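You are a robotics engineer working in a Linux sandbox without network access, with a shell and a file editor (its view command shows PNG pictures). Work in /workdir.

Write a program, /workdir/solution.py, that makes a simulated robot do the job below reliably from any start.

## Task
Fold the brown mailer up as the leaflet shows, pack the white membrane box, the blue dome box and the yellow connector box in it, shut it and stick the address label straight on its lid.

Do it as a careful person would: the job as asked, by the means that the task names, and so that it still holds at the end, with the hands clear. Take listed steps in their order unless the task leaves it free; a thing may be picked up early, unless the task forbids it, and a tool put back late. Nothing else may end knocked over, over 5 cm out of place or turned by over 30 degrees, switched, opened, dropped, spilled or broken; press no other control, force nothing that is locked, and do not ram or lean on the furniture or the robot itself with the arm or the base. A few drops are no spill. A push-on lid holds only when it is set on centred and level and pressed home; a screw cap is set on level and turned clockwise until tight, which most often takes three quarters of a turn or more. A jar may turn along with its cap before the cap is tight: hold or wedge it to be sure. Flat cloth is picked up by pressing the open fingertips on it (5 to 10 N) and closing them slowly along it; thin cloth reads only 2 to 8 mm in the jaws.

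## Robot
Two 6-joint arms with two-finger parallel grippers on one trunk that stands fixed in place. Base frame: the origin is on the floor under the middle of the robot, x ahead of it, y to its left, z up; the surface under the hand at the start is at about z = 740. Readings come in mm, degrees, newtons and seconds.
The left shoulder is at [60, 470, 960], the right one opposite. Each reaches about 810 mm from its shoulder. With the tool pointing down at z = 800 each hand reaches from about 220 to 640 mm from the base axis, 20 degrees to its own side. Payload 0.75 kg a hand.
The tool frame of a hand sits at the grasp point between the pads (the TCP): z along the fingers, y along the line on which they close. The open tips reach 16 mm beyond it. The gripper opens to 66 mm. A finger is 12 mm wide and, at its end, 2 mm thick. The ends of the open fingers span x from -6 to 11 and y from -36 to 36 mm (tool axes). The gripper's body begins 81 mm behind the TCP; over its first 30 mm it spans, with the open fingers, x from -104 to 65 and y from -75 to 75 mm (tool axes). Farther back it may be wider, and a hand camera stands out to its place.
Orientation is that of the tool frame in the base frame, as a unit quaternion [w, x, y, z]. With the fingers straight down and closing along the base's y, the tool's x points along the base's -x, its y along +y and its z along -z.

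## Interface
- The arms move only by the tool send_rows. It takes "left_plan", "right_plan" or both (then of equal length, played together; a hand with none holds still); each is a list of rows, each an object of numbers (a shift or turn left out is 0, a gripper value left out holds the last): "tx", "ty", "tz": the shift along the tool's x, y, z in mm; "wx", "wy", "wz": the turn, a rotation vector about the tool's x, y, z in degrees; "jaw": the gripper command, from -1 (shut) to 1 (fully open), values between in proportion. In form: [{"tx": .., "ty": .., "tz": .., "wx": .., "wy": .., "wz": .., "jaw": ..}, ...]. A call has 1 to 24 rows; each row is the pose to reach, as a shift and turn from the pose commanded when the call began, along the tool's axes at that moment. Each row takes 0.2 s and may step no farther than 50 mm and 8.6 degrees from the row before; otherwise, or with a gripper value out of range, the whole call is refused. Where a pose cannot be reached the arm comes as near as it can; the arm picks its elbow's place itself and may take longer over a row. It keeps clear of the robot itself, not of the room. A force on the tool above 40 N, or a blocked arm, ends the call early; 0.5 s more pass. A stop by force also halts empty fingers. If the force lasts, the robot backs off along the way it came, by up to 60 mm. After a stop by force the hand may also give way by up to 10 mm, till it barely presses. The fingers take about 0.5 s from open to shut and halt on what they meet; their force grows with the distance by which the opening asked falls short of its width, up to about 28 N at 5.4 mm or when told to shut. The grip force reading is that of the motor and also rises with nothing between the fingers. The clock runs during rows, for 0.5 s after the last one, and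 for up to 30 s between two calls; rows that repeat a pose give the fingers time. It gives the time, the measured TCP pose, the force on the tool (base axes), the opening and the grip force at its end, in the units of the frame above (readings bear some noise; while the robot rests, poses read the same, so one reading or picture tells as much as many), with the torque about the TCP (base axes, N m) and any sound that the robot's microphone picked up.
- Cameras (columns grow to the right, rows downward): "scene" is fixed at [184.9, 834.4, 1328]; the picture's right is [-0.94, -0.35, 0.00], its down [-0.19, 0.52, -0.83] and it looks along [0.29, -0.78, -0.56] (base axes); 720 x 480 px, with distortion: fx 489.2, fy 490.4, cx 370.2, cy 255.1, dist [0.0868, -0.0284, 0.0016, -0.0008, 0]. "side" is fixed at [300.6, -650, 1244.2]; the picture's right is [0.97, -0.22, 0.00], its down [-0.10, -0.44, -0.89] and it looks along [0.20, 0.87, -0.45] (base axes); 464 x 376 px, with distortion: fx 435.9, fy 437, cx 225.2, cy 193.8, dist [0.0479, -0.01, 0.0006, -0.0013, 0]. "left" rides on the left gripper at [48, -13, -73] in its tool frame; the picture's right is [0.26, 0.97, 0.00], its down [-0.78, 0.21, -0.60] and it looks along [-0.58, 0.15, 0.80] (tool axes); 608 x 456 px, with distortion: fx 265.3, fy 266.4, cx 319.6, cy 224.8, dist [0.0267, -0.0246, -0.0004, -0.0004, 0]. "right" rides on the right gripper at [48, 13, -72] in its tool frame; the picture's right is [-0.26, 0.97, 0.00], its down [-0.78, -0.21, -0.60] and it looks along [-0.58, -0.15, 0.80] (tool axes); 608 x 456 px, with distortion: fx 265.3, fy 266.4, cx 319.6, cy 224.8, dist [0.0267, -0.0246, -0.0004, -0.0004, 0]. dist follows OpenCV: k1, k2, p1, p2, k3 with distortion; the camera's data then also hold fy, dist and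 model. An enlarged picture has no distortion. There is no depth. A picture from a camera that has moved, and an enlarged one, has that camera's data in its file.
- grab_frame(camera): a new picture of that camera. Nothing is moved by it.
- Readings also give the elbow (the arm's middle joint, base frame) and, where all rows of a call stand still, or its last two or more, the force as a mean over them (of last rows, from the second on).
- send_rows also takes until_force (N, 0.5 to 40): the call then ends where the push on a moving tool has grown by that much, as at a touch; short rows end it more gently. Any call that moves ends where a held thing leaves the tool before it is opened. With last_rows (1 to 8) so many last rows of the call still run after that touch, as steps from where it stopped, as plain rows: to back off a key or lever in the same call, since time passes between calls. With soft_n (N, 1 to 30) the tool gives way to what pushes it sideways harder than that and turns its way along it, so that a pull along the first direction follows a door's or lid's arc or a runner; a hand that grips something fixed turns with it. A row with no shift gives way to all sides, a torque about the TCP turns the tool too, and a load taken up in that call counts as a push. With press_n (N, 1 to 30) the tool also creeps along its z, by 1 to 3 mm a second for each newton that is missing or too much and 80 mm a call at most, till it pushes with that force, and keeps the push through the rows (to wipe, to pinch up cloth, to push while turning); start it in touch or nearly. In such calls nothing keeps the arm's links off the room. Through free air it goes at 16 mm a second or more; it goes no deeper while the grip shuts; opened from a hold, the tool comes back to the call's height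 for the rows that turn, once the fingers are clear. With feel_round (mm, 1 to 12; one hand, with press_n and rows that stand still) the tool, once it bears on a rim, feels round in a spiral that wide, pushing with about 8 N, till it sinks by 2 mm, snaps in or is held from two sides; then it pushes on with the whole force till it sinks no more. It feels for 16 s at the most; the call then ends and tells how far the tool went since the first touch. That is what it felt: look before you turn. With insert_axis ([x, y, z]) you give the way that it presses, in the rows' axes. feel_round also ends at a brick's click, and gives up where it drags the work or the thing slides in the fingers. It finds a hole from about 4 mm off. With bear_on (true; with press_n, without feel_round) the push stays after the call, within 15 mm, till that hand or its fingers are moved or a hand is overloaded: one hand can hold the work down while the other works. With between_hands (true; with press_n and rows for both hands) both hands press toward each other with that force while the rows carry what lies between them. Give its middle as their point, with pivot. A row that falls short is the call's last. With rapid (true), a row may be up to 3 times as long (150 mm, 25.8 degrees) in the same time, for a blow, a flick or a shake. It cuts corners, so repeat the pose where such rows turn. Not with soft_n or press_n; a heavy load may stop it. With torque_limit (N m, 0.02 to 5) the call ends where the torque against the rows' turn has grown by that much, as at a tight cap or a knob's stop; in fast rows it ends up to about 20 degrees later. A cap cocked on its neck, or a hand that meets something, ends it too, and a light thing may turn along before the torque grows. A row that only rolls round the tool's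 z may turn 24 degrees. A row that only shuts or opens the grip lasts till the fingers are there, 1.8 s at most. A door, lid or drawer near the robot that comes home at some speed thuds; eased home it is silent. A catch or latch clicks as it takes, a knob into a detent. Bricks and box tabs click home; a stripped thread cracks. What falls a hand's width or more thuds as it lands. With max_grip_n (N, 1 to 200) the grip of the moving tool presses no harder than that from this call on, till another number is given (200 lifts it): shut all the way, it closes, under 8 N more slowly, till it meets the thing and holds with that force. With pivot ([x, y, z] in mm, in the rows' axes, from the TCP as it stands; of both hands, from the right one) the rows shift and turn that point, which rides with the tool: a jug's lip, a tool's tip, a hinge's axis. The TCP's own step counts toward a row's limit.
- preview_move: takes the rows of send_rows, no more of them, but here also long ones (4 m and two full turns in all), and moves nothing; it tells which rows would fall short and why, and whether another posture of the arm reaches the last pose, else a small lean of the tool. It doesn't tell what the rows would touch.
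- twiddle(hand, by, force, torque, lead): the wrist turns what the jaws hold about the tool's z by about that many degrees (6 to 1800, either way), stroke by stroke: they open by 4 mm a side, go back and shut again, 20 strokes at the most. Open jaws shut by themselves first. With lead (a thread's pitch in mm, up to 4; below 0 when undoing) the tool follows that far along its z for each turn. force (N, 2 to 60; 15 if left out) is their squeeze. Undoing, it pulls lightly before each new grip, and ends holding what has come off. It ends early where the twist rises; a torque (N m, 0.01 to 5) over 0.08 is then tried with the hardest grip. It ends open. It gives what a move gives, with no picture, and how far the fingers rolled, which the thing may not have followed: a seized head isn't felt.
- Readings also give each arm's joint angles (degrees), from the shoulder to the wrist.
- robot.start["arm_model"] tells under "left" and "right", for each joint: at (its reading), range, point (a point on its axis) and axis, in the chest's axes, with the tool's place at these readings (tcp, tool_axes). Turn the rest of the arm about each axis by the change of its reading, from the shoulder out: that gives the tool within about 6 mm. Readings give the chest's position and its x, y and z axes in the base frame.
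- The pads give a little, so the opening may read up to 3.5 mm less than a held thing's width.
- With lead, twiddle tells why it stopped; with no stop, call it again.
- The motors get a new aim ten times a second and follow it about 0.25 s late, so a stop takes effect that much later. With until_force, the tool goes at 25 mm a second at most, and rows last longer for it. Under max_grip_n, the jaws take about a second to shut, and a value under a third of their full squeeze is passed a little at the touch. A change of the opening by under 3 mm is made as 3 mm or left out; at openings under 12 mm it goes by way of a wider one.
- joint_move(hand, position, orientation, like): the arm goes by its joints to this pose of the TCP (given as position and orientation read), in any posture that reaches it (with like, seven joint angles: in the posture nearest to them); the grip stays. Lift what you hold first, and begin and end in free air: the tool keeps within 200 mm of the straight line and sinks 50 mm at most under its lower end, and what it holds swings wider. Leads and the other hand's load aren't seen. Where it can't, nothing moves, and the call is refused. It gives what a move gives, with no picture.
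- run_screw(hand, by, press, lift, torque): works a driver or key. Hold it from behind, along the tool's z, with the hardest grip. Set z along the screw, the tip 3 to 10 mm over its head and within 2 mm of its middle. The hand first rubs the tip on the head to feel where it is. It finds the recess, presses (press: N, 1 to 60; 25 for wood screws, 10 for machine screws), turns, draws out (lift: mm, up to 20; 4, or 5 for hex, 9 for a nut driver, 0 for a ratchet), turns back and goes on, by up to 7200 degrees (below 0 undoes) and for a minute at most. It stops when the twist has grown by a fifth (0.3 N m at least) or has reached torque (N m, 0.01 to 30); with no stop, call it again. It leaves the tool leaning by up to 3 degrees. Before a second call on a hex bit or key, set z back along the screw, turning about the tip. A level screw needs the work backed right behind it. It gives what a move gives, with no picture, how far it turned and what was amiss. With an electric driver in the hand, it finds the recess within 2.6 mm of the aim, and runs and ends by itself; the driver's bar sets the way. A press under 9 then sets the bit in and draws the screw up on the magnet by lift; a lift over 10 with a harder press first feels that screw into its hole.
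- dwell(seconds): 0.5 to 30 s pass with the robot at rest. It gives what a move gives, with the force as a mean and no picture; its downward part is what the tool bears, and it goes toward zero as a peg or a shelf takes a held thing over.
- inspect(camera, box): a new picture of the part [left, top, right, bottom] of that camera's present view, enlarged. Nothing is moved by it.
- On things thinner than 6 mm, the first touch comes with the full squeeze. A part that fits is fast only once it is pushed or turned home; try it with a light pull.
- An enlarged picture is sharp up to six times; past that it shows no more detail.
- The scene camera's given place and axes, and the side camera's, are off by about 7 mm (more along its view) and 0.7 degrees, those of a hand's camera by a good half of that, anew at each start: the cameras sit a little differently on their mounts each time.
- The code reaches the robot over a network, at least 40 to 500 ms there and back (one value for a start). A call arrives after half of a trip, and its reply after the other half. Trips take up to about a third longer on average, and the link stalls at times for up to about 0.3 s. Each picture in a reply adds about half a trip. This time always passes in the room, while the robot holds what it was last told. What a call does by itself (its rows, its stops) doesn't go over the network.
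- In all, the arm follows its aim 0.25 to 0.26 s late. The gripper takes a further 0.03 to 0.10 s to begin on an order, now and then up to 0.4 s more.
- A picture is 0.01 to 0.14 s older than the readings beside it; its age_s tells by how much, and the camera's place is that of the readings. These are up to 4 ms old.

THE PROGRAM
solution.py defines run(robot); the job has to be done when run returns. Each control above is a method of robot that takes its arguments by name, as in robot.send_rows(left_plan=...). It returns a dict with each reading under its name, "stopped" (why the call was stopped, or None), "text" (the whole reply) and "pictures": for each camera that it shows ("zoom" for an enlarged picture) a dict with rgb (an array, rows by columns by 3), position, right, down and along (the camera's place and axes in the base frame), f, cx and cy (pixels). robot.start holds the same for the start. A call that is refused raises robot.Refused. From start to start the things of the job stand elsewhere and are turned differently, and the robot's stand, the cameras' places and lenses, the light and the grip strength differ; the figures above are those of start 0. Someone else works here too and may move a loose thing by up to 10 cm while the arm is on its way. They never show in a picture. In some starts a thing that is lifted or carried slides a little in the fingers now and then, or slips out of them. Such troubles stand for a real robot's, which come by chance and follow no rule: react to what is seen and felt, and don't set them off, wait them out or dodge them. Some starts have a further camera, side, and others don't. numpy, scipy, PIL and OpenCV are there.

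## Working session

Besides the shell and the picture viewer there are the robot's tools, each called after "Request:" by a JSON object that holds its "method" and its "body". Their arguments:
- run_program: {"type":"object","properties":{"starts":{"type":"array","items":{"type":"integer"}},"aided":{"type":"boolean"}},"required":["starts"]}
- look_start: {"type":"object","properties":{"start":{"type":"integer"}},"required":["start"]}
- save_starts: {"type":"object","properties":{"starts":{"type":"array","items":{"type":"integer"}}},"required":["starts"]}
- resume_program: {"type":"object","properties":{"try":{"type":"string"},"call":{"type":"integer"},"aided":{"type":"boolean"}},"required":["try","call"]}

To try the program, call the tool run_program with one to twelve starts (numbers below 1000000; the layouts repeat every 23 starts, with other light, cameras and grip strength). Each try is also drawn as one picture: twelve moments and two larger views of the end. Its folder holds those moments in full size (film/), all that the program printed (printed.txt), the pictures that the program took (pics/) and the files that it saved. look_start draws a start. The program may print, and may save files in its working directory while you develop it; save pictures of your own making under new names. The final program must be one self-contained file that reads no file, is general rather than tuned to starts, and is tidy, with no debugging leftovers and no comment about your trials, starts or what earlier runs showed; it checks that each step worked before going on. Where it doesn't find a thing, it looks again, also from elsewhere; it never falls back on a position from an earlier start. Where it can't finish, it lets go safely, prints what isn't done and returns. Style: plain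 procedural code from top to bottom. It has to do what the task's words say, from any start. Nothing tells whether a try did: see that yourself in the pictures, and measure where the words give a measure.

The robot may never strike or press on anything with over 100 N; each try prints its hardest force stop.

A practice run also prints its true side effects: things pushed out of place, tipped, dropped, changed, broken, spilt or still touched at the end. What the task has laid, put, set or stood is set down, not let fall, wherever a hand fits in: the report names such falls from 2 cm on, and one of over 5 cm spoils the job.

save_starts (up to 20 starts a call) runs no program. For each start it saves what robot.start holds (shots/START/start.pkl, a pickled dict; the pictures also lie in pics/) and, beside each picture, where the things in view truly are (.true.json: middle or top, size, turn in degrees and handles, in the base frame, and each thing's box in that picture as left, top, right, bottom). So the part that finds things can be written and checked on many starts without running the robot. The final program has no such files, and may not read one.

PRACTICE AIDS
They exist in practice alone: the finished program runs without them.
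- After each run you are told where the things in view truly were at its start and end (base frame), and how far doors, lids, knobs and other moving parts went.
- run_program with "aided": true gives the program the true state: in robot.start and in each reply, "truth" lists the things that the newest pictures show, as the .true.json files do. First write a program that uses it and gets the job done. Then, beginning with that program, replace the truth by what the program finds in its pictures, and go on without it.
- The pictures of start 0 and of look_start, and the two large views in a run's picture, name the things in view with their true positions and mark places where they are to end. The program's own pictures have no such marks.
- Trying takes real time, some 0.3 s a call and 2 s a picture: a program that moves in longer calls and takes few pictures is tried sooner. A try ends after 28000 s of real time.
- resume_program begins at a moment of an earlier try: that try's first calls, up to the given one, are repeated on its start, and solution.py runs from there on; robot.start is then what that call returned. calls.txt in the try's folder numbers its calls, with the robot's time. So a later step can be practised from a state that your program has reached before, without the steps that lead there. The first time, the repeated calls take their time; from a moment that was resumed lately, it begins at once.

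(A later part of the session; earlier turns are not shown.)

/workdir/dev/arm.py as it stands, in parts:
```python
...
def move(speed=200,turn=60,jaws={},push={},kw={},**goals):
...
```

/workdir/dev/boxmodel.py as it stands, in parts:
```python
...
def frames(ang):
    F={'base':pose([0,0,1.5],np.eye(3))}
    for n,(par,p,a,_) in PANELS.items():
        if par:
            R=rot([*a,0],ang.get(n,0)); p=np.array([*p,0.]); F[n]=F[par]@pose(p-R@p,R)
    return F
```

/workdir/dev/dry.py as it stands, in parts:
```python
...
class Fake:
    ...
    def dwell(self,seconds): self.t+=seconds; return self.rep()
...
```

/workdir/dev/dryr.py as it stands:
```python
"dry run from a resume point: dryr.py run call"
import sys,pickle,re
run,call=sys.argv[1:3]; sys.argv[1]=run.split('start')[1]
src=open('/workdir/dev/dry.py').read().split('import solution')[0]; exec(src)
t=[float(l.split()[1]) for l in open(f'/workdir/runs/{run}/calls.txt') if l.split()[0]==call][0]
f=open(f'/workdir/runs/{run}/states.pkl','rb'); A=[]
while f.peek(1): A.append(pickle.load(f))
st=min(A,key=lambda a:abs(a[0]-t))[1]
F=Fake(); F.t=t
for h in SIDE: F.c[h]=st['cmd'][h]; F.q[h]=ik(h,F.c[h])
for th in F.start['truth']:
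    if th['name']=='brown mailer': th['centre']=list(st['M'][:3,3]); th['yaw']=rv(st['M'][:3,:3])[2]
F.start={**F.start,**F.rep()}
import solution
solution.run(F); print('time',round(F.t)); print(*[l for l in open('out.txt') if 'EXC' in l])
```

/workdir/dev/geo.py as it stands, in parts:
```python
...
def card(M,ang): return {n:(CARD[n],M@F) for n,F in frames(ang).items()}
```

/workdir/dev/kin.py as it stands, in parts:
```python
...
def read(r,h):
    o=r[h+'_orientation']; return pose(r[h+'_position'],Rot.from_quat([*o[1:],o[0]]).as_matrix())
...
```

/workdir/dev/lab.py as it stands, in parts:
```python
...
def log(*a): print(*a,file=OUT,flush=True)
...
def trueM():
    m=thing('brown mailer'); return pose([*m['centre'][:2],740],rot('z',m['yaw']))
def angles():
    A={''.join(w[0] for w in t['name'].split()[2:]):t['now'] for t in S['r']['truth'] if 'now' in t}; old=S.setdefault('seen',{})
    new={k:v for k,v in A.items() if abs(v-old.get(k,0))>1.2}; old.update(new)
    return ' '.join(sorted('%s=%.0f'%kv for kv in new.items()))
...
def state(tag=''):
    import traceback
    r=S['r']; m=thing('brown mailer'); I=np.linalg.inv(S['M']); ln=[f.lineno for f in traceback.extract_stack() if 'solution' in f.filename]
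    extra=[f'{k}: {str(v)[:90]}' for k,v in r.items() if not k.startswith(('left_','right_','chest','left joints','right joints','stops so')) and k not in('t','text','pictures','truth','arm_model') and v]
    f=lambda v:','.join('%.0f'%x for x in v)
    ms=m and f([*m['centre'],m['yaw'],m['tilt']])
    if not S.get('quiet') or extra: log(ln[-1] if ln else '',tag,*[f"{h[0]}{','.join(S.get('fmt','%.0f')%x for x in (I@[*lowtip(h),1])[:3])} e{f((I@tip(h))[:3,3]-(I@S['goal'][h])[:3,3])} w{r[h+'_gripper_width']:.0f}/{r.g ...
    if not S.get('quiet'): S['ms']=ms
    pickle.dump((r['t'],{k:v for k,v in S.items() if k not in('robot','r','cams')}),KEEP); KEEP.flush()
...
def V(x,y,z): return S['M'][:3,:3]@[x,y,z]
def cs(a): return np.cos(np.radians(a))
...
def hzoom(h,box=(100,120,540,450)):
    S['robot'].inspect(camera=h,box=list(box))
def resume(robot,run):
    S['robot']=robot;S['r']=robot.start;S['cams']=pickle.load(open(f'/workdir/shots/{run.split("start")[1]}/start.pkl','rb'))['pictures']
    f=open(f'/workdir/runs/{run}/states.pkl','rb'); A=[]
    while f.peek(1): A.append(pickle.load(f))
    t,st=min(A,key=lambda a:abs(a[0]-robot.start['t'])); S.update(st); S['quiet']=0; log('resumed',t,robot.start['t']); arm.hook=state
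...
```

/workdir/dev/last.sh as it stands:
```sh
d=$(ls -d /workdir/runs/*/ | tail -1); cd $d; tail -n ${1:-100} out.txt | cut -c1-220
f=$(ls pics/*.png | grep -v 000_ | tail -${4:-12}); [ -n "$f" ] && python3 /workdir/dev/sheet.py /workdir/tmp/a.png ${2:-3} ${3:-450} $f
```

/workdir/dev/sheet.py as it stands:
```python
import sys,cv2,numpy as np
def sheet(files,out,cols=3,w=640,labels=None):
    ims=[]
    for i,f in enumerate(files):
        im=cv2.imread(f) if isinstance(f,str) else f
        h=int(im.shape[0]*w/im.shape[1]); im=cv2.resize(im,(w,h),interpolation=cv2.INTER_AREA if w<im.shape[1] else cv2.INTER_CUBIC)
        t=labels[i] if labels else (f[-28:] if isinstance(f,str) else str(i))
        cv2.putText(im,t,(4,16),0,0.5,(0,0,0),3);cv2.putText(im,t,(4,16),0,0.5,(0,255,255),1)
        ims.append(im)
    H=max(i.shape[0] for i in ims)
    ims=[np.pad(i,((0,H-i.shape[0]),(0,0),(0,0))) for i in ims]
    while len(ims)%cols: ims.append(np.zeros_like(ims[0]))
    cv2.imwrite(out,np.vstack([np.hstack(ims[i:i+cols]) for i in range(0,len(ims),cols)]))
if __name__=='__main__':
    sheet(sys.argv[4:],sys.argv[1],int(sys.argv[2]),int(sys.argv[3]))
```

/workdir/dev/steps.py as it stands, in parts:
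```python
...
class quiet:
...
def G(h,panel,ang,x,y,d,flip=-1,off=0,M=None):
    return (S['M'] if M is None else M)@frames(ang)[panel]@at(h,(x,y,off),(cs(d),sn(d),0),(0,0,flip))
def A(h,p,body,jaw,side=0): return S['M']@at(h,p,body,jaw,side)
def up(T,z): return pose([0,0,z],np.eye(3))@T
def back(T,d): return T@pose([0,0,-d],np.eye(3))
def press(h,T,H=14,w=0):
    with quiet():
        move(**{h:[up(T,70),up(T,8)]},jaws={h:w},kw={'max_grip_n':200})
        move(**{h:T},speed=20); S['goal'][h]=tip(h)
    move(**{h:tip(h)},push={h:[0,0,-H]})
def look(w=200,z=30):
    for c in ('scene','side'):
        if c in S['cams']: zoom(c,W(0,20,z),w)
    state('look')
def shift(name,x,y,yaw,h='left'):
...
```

Request:
{"method": "resume_program", "body": {"try": "031_start12", "call": 124, "aided": true}}

```text
start 12: the program ran to its end; ended at 204 s after 46 calls; force stops 0; side effects: pk box is still touched; picture: runs/032_start12/film.png
truly, at the start (base frame, mm): brown mailer middle [395.0, 18.0, 741.0], turned -88.0 degrees; white membrane box middle [310.0, 208.0, 748.0], turned -102.0 degrees; brown mailer inside top [399.0, 18.0, 743.0], turned -88.0 degrees; blue dome box middle [494.0, 276.0, 748.0], turned -14.0 degrees; yellow connector box middle [623.0, 177.0, 748.0], turned -95.0 degrees; address label middle [299.0, -358.0, 815.0], turned -80.0 degrees; brown mailer right front ear middle [328.0, -95.0, 741.0], turned to -0.0 degrees (shut 90.0, open 0.0); brown mailer right outer wall middle [400.0, -100.0, 741.0], turned to -0.0 degrees (shut 90.0, open 0.0); brown mailer right wall top middle [401.0, -128.0, 741.0], turned to 0.0 degrees (shut 90.0, open 0.0); brown mailer right inner wall middle [402.0, -155.0, 741.0], turned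 to 0.0 degrees (shut 90.0, open 0.0); brown mailer front wall middle [322.0, 15.0, 741.0], turned to 0.0 degrees (shut 90.0, open 0.0); brown mailer right back ear middle [471.0, -90.0, 741.0], turned to 0.0 degrees (shut 90.0, open 0.0); brown mailer back wall middle [468.0, 21.0, 741.0], turned to -0.0 degrees (shut 90.0, open 0.0); brown mailer left inner wall middle [388.0, 191.0, 741.0], turned to 0.0 degrees (shut 90.0, open 0.0); brown mailer left wall top middle [389.0, 164.0, 741.0], turned to 0.0 degrees (shut 90.0, open 0.0); brown mailer right lid wing middle [544.0, -76.0, 741.0], turned to 0.0 degrees (shut 90.0, open 0.0)
truly, at the end (base frame, mm): brown mailer middle [347.0, -3.0, 741.0], turned -92.0 degrees; white membrane box middle [329.0, 422.0, 748.0], turned -180.0 degrees; brown mailer inside top [351.0, -4.0, 743.0], turned -92.0 degrees; blue dome box middle [515.0, 199.0, 748.0], turned -10.0 degrees; yellow connector box middle [623.0, 177.0, 748.0], turned -95.0 degrees; address label middle [299.0, -358.0, 815.0], turned -80.0 degrees; brown mailer left outer wall middle [350.0, 115.0, 742.0], turned to 1.0 degrees (shut 90.0, open 0.0); brown mailer left front ear middle [290.0, 109.0, 761.0], turned to 0.1 degrees (shut 90.0, open 0.0); brown mailer right inner wall middle [344.0, -113.0, 805.0], turned to 66.4 degrees (shut 90.0, open 0.0); brown mailer left back ear middle [410.0, 106.0, 762.0], turned to -0.0 degrees (shut 90.0, open 0.0); brown mailer front wall middle [286.0, -2.0, 762.0], turned to 58.9 degrees (shut 90.0, open 0.0); brown mailer left wall top middle [351.0, 142.0, 742.0], turned to 0.9 degrees (shut 90.0, open 0.0); brown mailer right lid wing middle [440.0, -105.0, 826.0], turned to 1.2 degrees (shut 90.0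, open 0.0); brown mailer back wall middle [408.0, -5.0, 763.0], turned to 60.6 degrees (shut 90.0, open 0.0); brown mailer right back ear middle [388.0, -103.0, 771.0], turned to 66.7 degrees (shut 90.0, open 0.0); brown mailer right wall top middle [344.0, -128.0, 784.0], turned to 12.2 degrees (shut 90.0, open 0.0)
truly, parts that move: brown mailer right front ear turns from 90 (shut) to 0 (open) degrees: -0 at the start, -0 to 123.3 on the way, 88.9 at the end; brown mailer right outer wall turns from 90 (shut) to 0 (open) degrees: -0 at the start, -0.1 to 105.1 on the way, 89.3 at the end; brown mailer right wall top turns from 90 (shut) to 0 (open) degrees: 0 at the start, -0.9 to 30.4 on the way, 12.2 at the end; brown mailer right inner wall turns from 90 (shut) to 0 (open) degrees: 0 at the start, 0 to 123 on the way, 66.4 at the end; brown mailer front wall turns from 90 (shut) to 0 (open) degrees: 0 at the start, 0 to 77.6 on the way, 58.9 at the end; brown mailer right back ear turns from 90 (shut) to 0 (open) degrees: 0 at the start, 0 to 115.3 on the way, 66.7 at the end; brown mailer back wall turns from 90 (shut) to 0 (open) degrees: -0 at the start, -0 to 68.9 on the way, 60.6 at the end; brown mailer left inner wall turns from 90 (shut) to 0 (open) degrees: 0 at the start, 0 to 19.5 on the way, 19.5 at the end
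```

```bash
bash /workdir/dev/last.sh 100 4 400 | grep -v "look\|dwell.*F-*[0-9]* *$"
```

```text
resumed 158.1 158.1
12  r79,28,30 e0,-1,1 w0/16 F1 360,27,741,-89,0 rbe=110
13  r89,26,74 e1,-1,-1 w0/16 F-1  bw=57 rbe=54
12  r78,-29,25 e-1,-4,-1 w0/16 F1  fw=67 rfe=121
13  r90,-23,71 e1,0,-1 w0/15 F-2  fw=63 rfe=60
19  r204,-2,3 e2,-2,-2 w58/0 F1  
20  r154,6,16 e0,6,3 w4/5 F6 360,28,741,-88,0 riw=64 rwt=6
21  r93,3,72 e-0,3,3 w4/4 F4 360,28,741,-89,0 bw=53 fw=61 rbe=85 rfe=86 riw=14 row=84 rwt=-1
23  r131,4,56 e1,4,-1 w3/3 F-2  rbe=56 rfe=61 riw=35 row=45 rwt=2
23  r131,-0,55 e1,-0,-1 w30/0 F-2  rbe=54 riw=30 row=40
23  r129,1,102 e-1,1,0 w30/0 F-3  
25  r171,-1,54 e3,-1,-1 w0/15 F2  
26  r136,-4,56 e-4,-4,1 w0/15 F-1  rbe=58 riw=42 row=46 rwt=5
26  r112,-1,61 e-3,-1,1 w0/15 F2  rbe=72 rfe=75 riw=40 row=65
26  r93,-1,64 e-2,-1,2 w0/15 F2  rbe=85 rfe=86 riw=37 row=84
26  r78,-1,64 e-2,-1,2 w0/15 F2  rbe=100 rfe=103 row=96
26  r66,0,60 e-2,0,2 w0/15 F3  rbe=110 rfe=116 riw=49 row=103 rwt=11
26  r56,1,55 e-6,1,5 w0/16 F4  fw=58 rbe=115 rfe=123 riw=60 row=105 rwt=18
28  r98,1,54 e-9,-1,14 w46/0 F10  bw=55 rbe=69 rfe=70 riw=91 row=59 rwt=22
29  r74,1,58 e-9,0,21 w43/1 F26  rbe=73 rfe=72 riw=94 row=62 rwt=19
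29  r65,1,57 e-17,1,28 w40/0 F27  rbe=86 rfe=80 row=74 rwt=18
29  r57,1,54 e-25,1,34 w30/0 F28  rbe=102 rfe=88 riw=92 row=88
29  r51,1,51 e-33,1,41 w25/0 F30  bw=59 rbe=112 rfe=103 row=97
31  r54,1,51 e-36,1,41 w20/0 F23  
31 dwell r55,1,51 e-35,1,41 w20/0 F23  rbe=110 rfe=101
31  r58,1,50 e-32,1,40 w11/0 F27  bw=62 rbe=112 rfe=106 riw=94 row=98
31 dwell r58,1,49 e-32,1,39 w11/0 F27  riw=95
31  r58,1,49 e-32,1,39 w12/0 F31  rbe=110 rfe=104 riw=97
31 dwell r61,1,48 e-29,1,38 w8/0 F31  bw=63 rwt=19
31  r64,1,46 e-26,1,36 w0/15 F28  rbe=105 rfe=102 riw=99 row=97 rwt=21
31 dwell r71,-0,30 e-19,-0,20 w0/17 F15  rbe=89 rfe=89 riw=123 row=90 rwt=29
33  r64,-4,31 e-26,-4,21 w35/0 F16 357,16,741,-89,0 riw=121 rwt=30
33  r91,1,100 e1,1,0 w40/0 F-2 347,-3,741,-92,0 bw=61 rbe=67 riw=67 rwt=12
```

View /workdir/tmp/a.png

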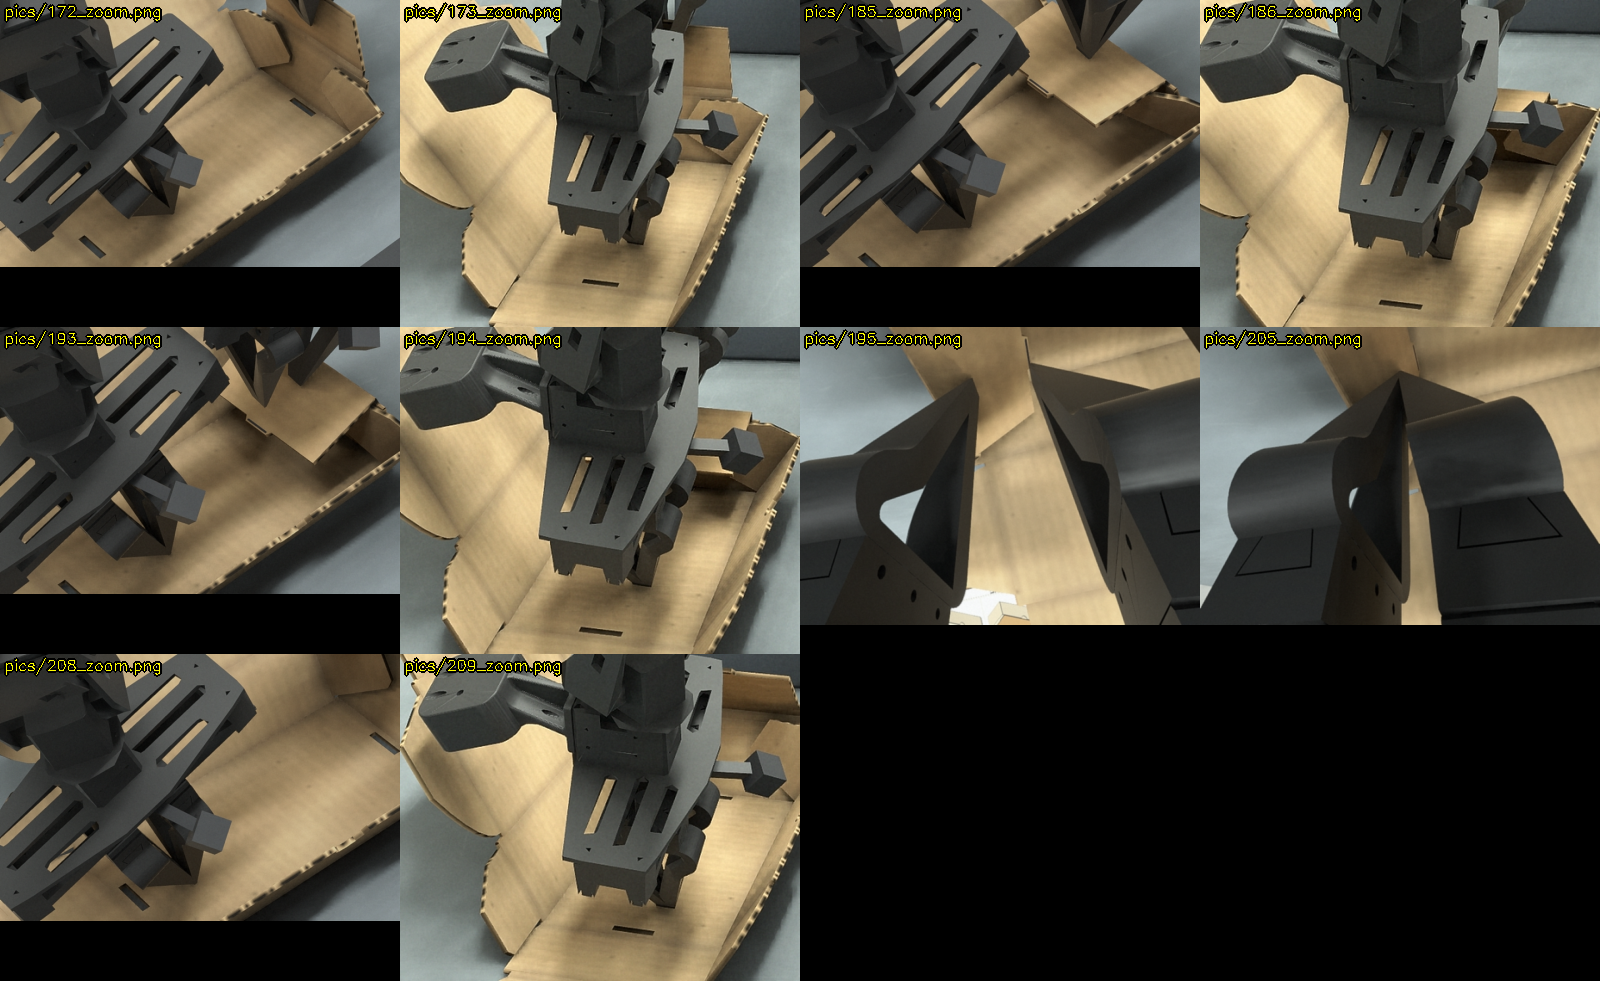

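```bash
cd /workdir/dev; cp ../solution.py e032.py; python3 - <<'E'
import pickle
f=open('/workdir/runs/032_start12/states.pkl','rb'); import numpy as np
C={round(float(l.split()[1]),1):l.split()[0] for l in open('/workdir/runs/032_start12/calls.txt') if 'inspect' not in l}
while f.peek(1):
    t,s=pickle.load(f); print(C.get(round(t,1)),(np.linalg.inv(s['M'])@s['goal']['right'])[:3,3].round(),end=';')
E
python3 - <<'E'
s=open('lab.py').read()
s=s.replace("log(ln[-1] if ln else '',tag,","log('%.1f'%r['t'],ln[-1] if ln else '',tag,")
s=s.replace("    state('look')","")
open('lab.py','w').write(s)
s=open('steps.py').read().replace("    state('look')","    a=angles()\n    if a: log('   seen',a)"); open('steps.py','w').write(s)
open('last.sh','w').write('''d=$(ls -d /workdir/runs/*/ | tail -1); cd $d; awk 'NR==FNR{if($4!="inspect"&&$4!="grab_frame")c[$2]=$1;next}{if($1 in c)$1="#"c[$1];print}' calls.txt out.txt | tail -n ${1:-100} | cut -c1-220
f=$(ls pics/*.png 2>/dev/null| grep -v 000_ | tail -${4:-12}); [ -n "$f" ] && python3 /workdir/dev/sheet.py /workdir/tmp/a.png ${2:-3} ${3:-450} $f
''')
E
```

```text
125 [124.  78.  12.];126 [112.  34.  26.];127 [79. 28. 29.];128 [88. 27. 75.];129 [124. -78.  12.];130 [112. -31.  24.];131 [ 79. -25.  27.];132 [ 88. -23.  72.];133 [173.   0.  11.];134 [151.   0.  13.];135 [93.  0. 69.];135 [93.  0. 69.];138 [130.   0.  56.];139 [130.   0.  56.];140 [130.   0. 101.];141 [168.   0.  55.];142 [140.   0.  55.];143 [115.   0.  60.];144 [95.  0. 62.];145 [80.  0. 62.];146 [68.  0. 58.];147 [62.  0. 50.];147 [62.  0. 50.];150 [85.  1. 45.];151 [83.  0. 37.];152 [82.  0. 29.];153 [82.  0. 20.];154 [84.  0. 10.];154 [84.  0. 10.];158 [90.  0. 10.];159 [90.  0. 10.];160 [90.  0. 10.];161 [90.  0. 10.];162 [90.  0. 10.];163 [90.  0. 10.];164 [90.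  0. 10.];165 [90.  0. 10.];167 [90.  0. 10.];168 [ 90.   0. 100.];168 [ 90.   0. 100.];
```

```bash
cd /workdir/dev; cat > ../solution.py <<'E'
import sys
sys.path.insert(0,'/workdir/dev')
from steps import *
@safe
def run(robot):
    resume(robot,'032_start12'); h='right'; ang=S['ang']
    U=lambda x,z,t=0,w=0:A(h,(x,0,z),(np.tan(np.radians(t)),-.17,1),(-1,0,0),w/2)
    move(right=U(58,62,-5),speed=30,turn=30,push={h:V(-1,0,0)})
    move(right=U(58,62,-5,52),jaws={h:52},speed=25)
    move(right=U(58,58,22,50),jaws={h:50},speed=25,turn=30,push={h:V(0,0,-1)})
    look(110)
    for x,z,t,w in ((60,48,18,40),(61,38,12,37),(63,28,6,33),(68,18,0,28),(74,10,0,22)): move(right=U(x,z,t,w),jaws={h:w},speed=20,turn=20)
    hzoom(h)
    for w in (14,8,0): move(right=U(90-w/2,10,0,w),jaws={h:w},speed=20,push={h:[0,0,0]}); dwell(.5)
    hzoom(h)
    move(right=U(78,10,0,24),jaws={h:24}); dwell(.5); move(right=U(70,100,0,40),jaws={h:66}); look(110)
E
python3 dryr.py 032_start12 146
```

```text
line | [8] | hands rail-f+1 3
time 203
```

Request:
{"method": "resume_program", "body": {"try": "032_start12", "call": 146, "aided": true}}

```text
start 12: the program ran to its end; ended at 208 s after 23 calls; force stops 0; side effects: pk box is still touched; picture: runs/033_start12/film.png
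truly, at the start (base frame, mm): brown mailer middle [395.0, 18.0, 741.0], turned -88.0 degrees; white membrane box middle [310.0, 208.0, 748.0], turned -102.0 degrees; brown mailer inside top [399.0, 18.0, 743.0], turned -88.0 degrees; blue dome box middle [494.0, 276.0, 748.0], turned -14.0 degrees; yellow connector box middle [623.0, 177.0, 748.0], turned -95.0 degrees; address label middle [299.0, -358.0, 815.0], turned -80.0 degrees; brown mailer right front ear middle [328.0, -95.0, 741.0], turned to -0.0 degrees (shut 90.0, open 0.0); brown mailer right outer wall middle [400.0, -100.0, 741.0], turned to -0.0 degrees (shut 90.0, open 0.0); brown mailer right wall top middle [401.0, -128.0, 741.0], turned to 0.0 degrees (shut 90.0, open 0.0); brown mailer right inner wall middle [402.0, -155.0, 741.0], turned to 0.0 degrees (shut 90.0, open 0.0); brown mailer front wall middle [322.0, 15.0, 741.0], turned to 0.0 degrees (shut 90.0, open 0.0); brown mailer right back ear middle [471.0, -90.0, 741.0], turned to 0.0 degrees (shut 90.0, open 0.0); brown mailer back wall middle [468.0, 21.0, 741.0], turned to -0.0 degrees (shut 90.0, open 0.0); brown mailer left inner wall middle [388.0, 191.0, 741.0], turned to 0.0 degrees (shut 90.0, open 0.0); brown mailer left wall top middle [389.0, 164.0, 741.0], turned to 0.0 degrees (shut 90.0, open 0.0); brown mailer right lid wing middle [544.0, -76.0, 741.0], turned to 0.0 degrees (shut 90.0, open 0.0)
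truly, at the end (base frame, mm): brown mailer middle [360.0, 27.0, 741.0], turned -89.0 degrees; white membrane box middle [329.0, 422.0, 748.0], turned -180.0 degrees; brown mailer inside top [364.0, 27.0, 743.0], turned -89.0 degrees; blue dome box middle [515.0, 199.0, 748.0], turned -10.0 degrees; yellow connector box middle [623.0, 177.0, 748.0], turned -95.0 degrees; address label middle [299.0, -358.0, 815.0], turned -80.0 degrees; brown mailer right inner wall middle [362.0, -81.0, 801.0], turned to 70.7 degrees (shut 90.0, open 0.0); brown mailer front wall middle [299.0, 26.0, 762.0], turned to 59.9 degrees (shut 90.0, open 0.0); brown mailer left outer wall middle [357.0, 145.0, 742.0], turned to 1.0 degrees (shut 90.0, open 0.0); brown mailer back wall middle [421.0, 29.0, 763.0], turned to 59.8 degrees (shut 90.0, open 0.0); brown mailer right wall top middle [362.0, -98.0, 783.0], turned to 18.8 degrees (shut 90.0, open 0.0); brown mailer left front ear middle [297.0, 137.0, 761.0], turned to 0.0 degrees (shut 90.0, open 0.0); brown mailer left back ear middle [417.0, 139.0, 761.0], turned to -0.1 degrees (shut 90.0, open 0.0); brown mailer right front ear middle [318.0, -72.0, 771.0], turned to 64.7 degrees (shut 90.0, open 0.0); brown mailer right back ear middle [406.0, -71.0, 771.0], turned to 64.6 degrees (shut 90.0, open 0.0); brown mailer right outer wall middle [362.0, -82.0, 761.0], turned to 50.8 degrees (shut 90.0, open 0.0)
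truly, parts that move: brown mailer right front ear turns from 90 (shut) to 0 (open) degrees: -0 at the start, -0 to 121.4 on the way, 64.7 at the end; brown mailer right outer wall turns from 90 (shut) to 0 (open) degrees: -0 at the start, -0.1 to 102.6 on the way, 50.8 at the end; brown mailer right wall top turns from 90 (shut) to 0 (open) degrees: 0 at the start, -0.9 to 40 on the way, 18.8 at the end; brown mailer right inner wall turns from 90 (shut) to 0 (open) degrees: 0 at the start, 0 to 120.7 on the way, 70.7 at the end; brown mailer front wall turns from 90 (shut) to 0 (open) degrees: 0 at the start, 0 to 77.6 on the way, 59.9 at the end; brown mailer right back ear turns from 90 (shut) to 0 (open) degrees: 0 at the start, 0 to 110.4 on the way, 64.6 at the end; brown mailer back wall turns from 90 (shut) to 0 (open) degrees: -0 at the start, -0 to 68.9 on the way, 59.8 at the end; brown mailer left inner wall turns from 90 (shut) to 0 (open) degrees: 0 at the start, 0 to 19.5 on the way, 19.5 at the end
```

```bash
bash /workdir/dev/last.sh 100 3 450
```

```text
resumed 186.0 186.0
#147 8 r58,1,64 e-0,1,2 w0/15 F1 fw=59 rbe=107 rfe=110 riw=51 row=101 rwt=10
#148 9 r80,-0,67 e-4,0,2 w52/1 F0 rbe=88 rfe=88 riw=70 row=88 rwt=13
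#149 10 r105,2,40 e1,-1,-0 w50/1 F-0 rbe=84 rfe=85 riw=86 row=83
#152 12 r98,2,37 e0,-1,1 w40/0 F2 riw=101
#153 12 r93,1,34 e-4,-0,3 w37/1 F6 rbe=90 rfe=88 riw=109 row=88 rwt=9
#154 12 r75,0,33 e-5,-0,6 w34/2 F7 riw=116 rwt=13
#155 12 r75,1,31 e-7,1,13 w31/11 F16 bw=54 rbe=91 rfe=90 riw=114 row=90 rwt=20
#156 12 r75,1,29 e-10,1,19 w30/16 F24 rwt=23
#158 14 r78,1,28 e-12,1,18 w26/19 F12 bw=56 rbe=88 rfe=88 riw=115 row=88 rwt=29
#159 14 dwell r79,1,27 e-11,1,17 w25/19 F12 rwt=30
#160 14 r80,2,27 e-10,2,17 w23/16 F20 riw=117
#161 14 dwell r80,2,26 e-10,2,16 w22/18 F18 bw=58 rwt=34
#162 14 r80,2,25 e-10,2,15 w21/16 F16 rbe=90 row=90 rwt=37
#163 14 dwell r81,2,23 e-9,2,13 w19/17 F16 rfe=90 rwt=40
#165 16 r82,-2,15 e-8,-2,5 w25/2 F4 360,27,741,-89,0 bw=59 riw=120
#166 16 dwell r83,-2,14 e-7,-2,4 w25/2 F5
#167 16 r90,-1,100 e0,-1,0 w66/0 F-2 rbe=65 rfe=65 riw=71 row=51 rwt=19
```

View /workdir/tmp/a.png

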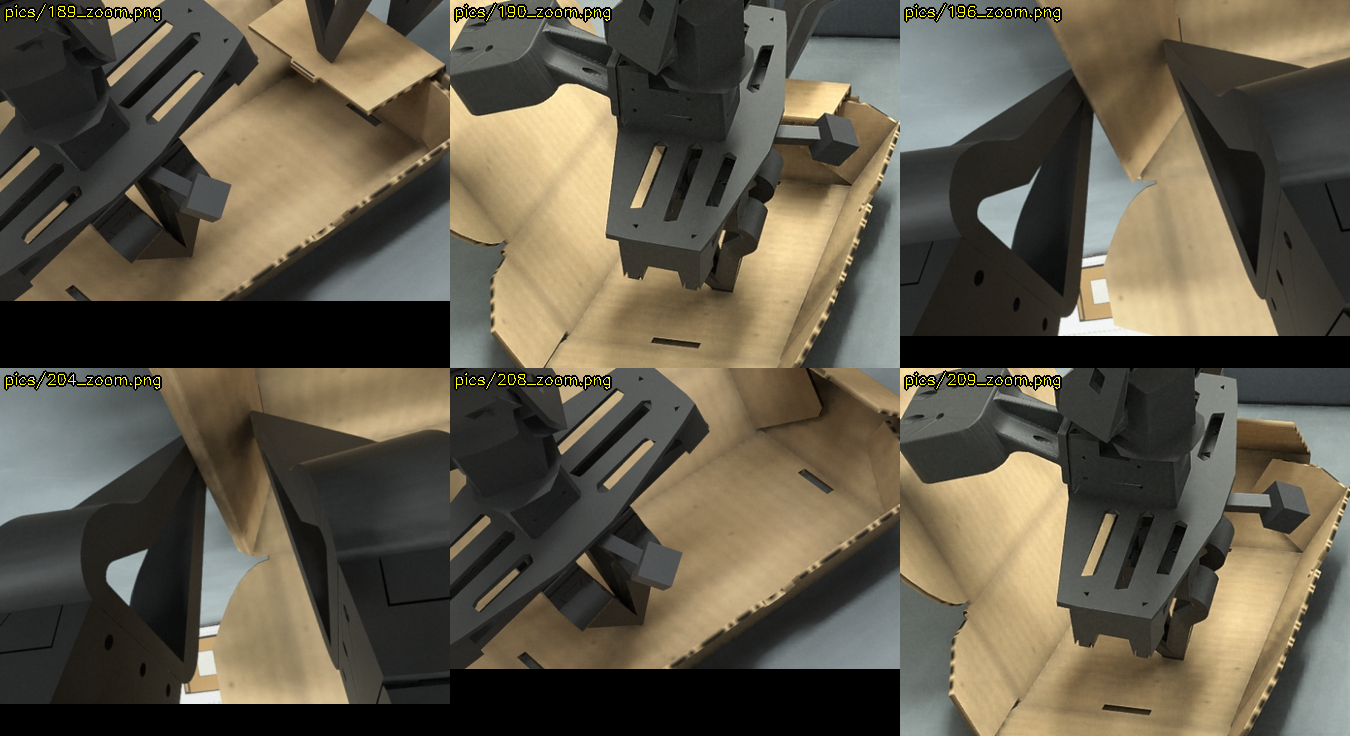

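```bash
cd /workdir/dev
python3 - <<'E'
s=open('e032.py').read()
open('steps.py','a').write(s[s.index('def ear'):s.index('@safe')].replace("U((150,s*78,75)),U((150,s*78,14)),U((124,s*78,12))","U((150,y,75)),U((150,y,14)),U((124,y,12))").replace("    with quiet():","    y=s*(60+37*cs(a))\n    with quiet():"))
E
cat > ../solution.py <<'E'
import sys
sys.path.insert(0,'/workdir/dev')
from steps import *
@safe
def run(robot):
    resume(robot,'030_start12'); h='right'; g='left'; ang=S['ang']={'front':68,'back':61,'left inner':20,'right inner':20}
    S['M']=trueM()
    F=lambda a:G(g,'front',{'front':a},45,-51.5,-58)
    with quiet():
        move(left=[A(g,(150,40,130),(.8,0,.6),(0,-1,0)),up(F(78),70)],right=A(h,(160,30,100),(.47,-.08,1),(-1,0,0)),jaws={g:40})
        move(left=F(78),speed=80)
    move(left=F(90),jaws={g:0},turn=12,kw={'max_grip_n':200}); move(left=F(91),push={g:[0,0,-14]}); ang['front']=90; S['M']=trueM()
    ear(h,'back',61); ear(h,'front',90)
    def I(a,b,s=3,off=0): return S['M']@frames({'right outer':a,'right top':b})['right top']@at(h,(142.2+s,0,off),(1,-.17,0),(0,0,1))
    T=A(h,(203,0,4),(.2,-.17,1),(-1,0,0),-33)
    move(right=[up(T,60),T],jaws={h:66})
    move(right=I(0,82,4),jaws={h:0},speed=18); move(right=I(0,90),turn=20)
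    move(right=I(0,115),turn=30)
    move(right=I(0,85),turn=40)
    move(right=[I(a,b) for a,b in ((20,70),(45,55),(70,40),(85,30))],speed=50,push={h:V(-2,0,0)}); ang['right outer']=88
    move(right=I(45,50),push={h:[0,0,0]},speed=60); ang['right outer']=45; move(right=I(45,50,3,10),jaws={h:50}); move(right=back(I(45,50,3,10),60))
    look(130)
    U=lambda x,z,t=0,w=0:A(h,(x,0,z),(np.tan(np.radians(t)),-.17,1),(-1,0,0),w/2)
    move(right=[U(160,100),U(150,58)],jaws={h:0})
    for x,z,w in ((115,60,0),(95,63,10),(75,63,30),(60,62,52)): move(right=U(x,z,0,w),jaws={h:w},push={h:V(-1.5,0,0)},speed=40)
    move(right=U(58,58,22,50),jaws={h:50},speed=25,turn=30,push={h:V(0,0,-1)})
    for x,z,t,w in ((60,48,18,40),(61,38,12,37),(63,28,6,33),(68,18,0,28),(74,10,0,22)): move(right=U(x,z,t,w),jaws={h:w},speed=20,turn=20)
    hzoom(h)
    for w in (14,0): move(right=U(90-w/2,10,0,w),jaws={h:w},speed=20,push={h:[0,0,0]})
    dwell(1); hzoom(h); look(110)
    move(right=U(78,10,0,24),jaws={h:24}); dwell(.5)
E
python3 dryr.py 030_start12 120
```

```text
line | [10] | left joint-[ 53.0  20.0 119.0  50.0  14.0 273.0] -196
line | [11] | left joint-[ 53.0  22.0 119.0  59.0  12.0 264.0] -178
line | [12] | left joint-[ 48.0  33.0 113.0  67.0  23.0 257.0] -164
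line | [12] | left joint-[ 48.0  33.0 112.0  66.0  24.0 259.0] -167
line | [13] | right rail-right wing 7
line | [20] | right joint-[ 61.0  55.0  54.0 -20.0  89.0  63.0] 30
time 201
```

```bash
cd /workdir; ls runs | tail -5; ls dev
```

```text
029_start12
030_start12
031_start12
032_start12
033_start12
__pycache__
arm.py
boxmodel.py
d2.py
d3.py
design.py
dry.py
dryr.py
e032.py
flatfit.py
geo.py
kin.py
lab.py
last.sh
out.txt
sheet.py
states.pkl
steps.py
truths.py
util.py
```

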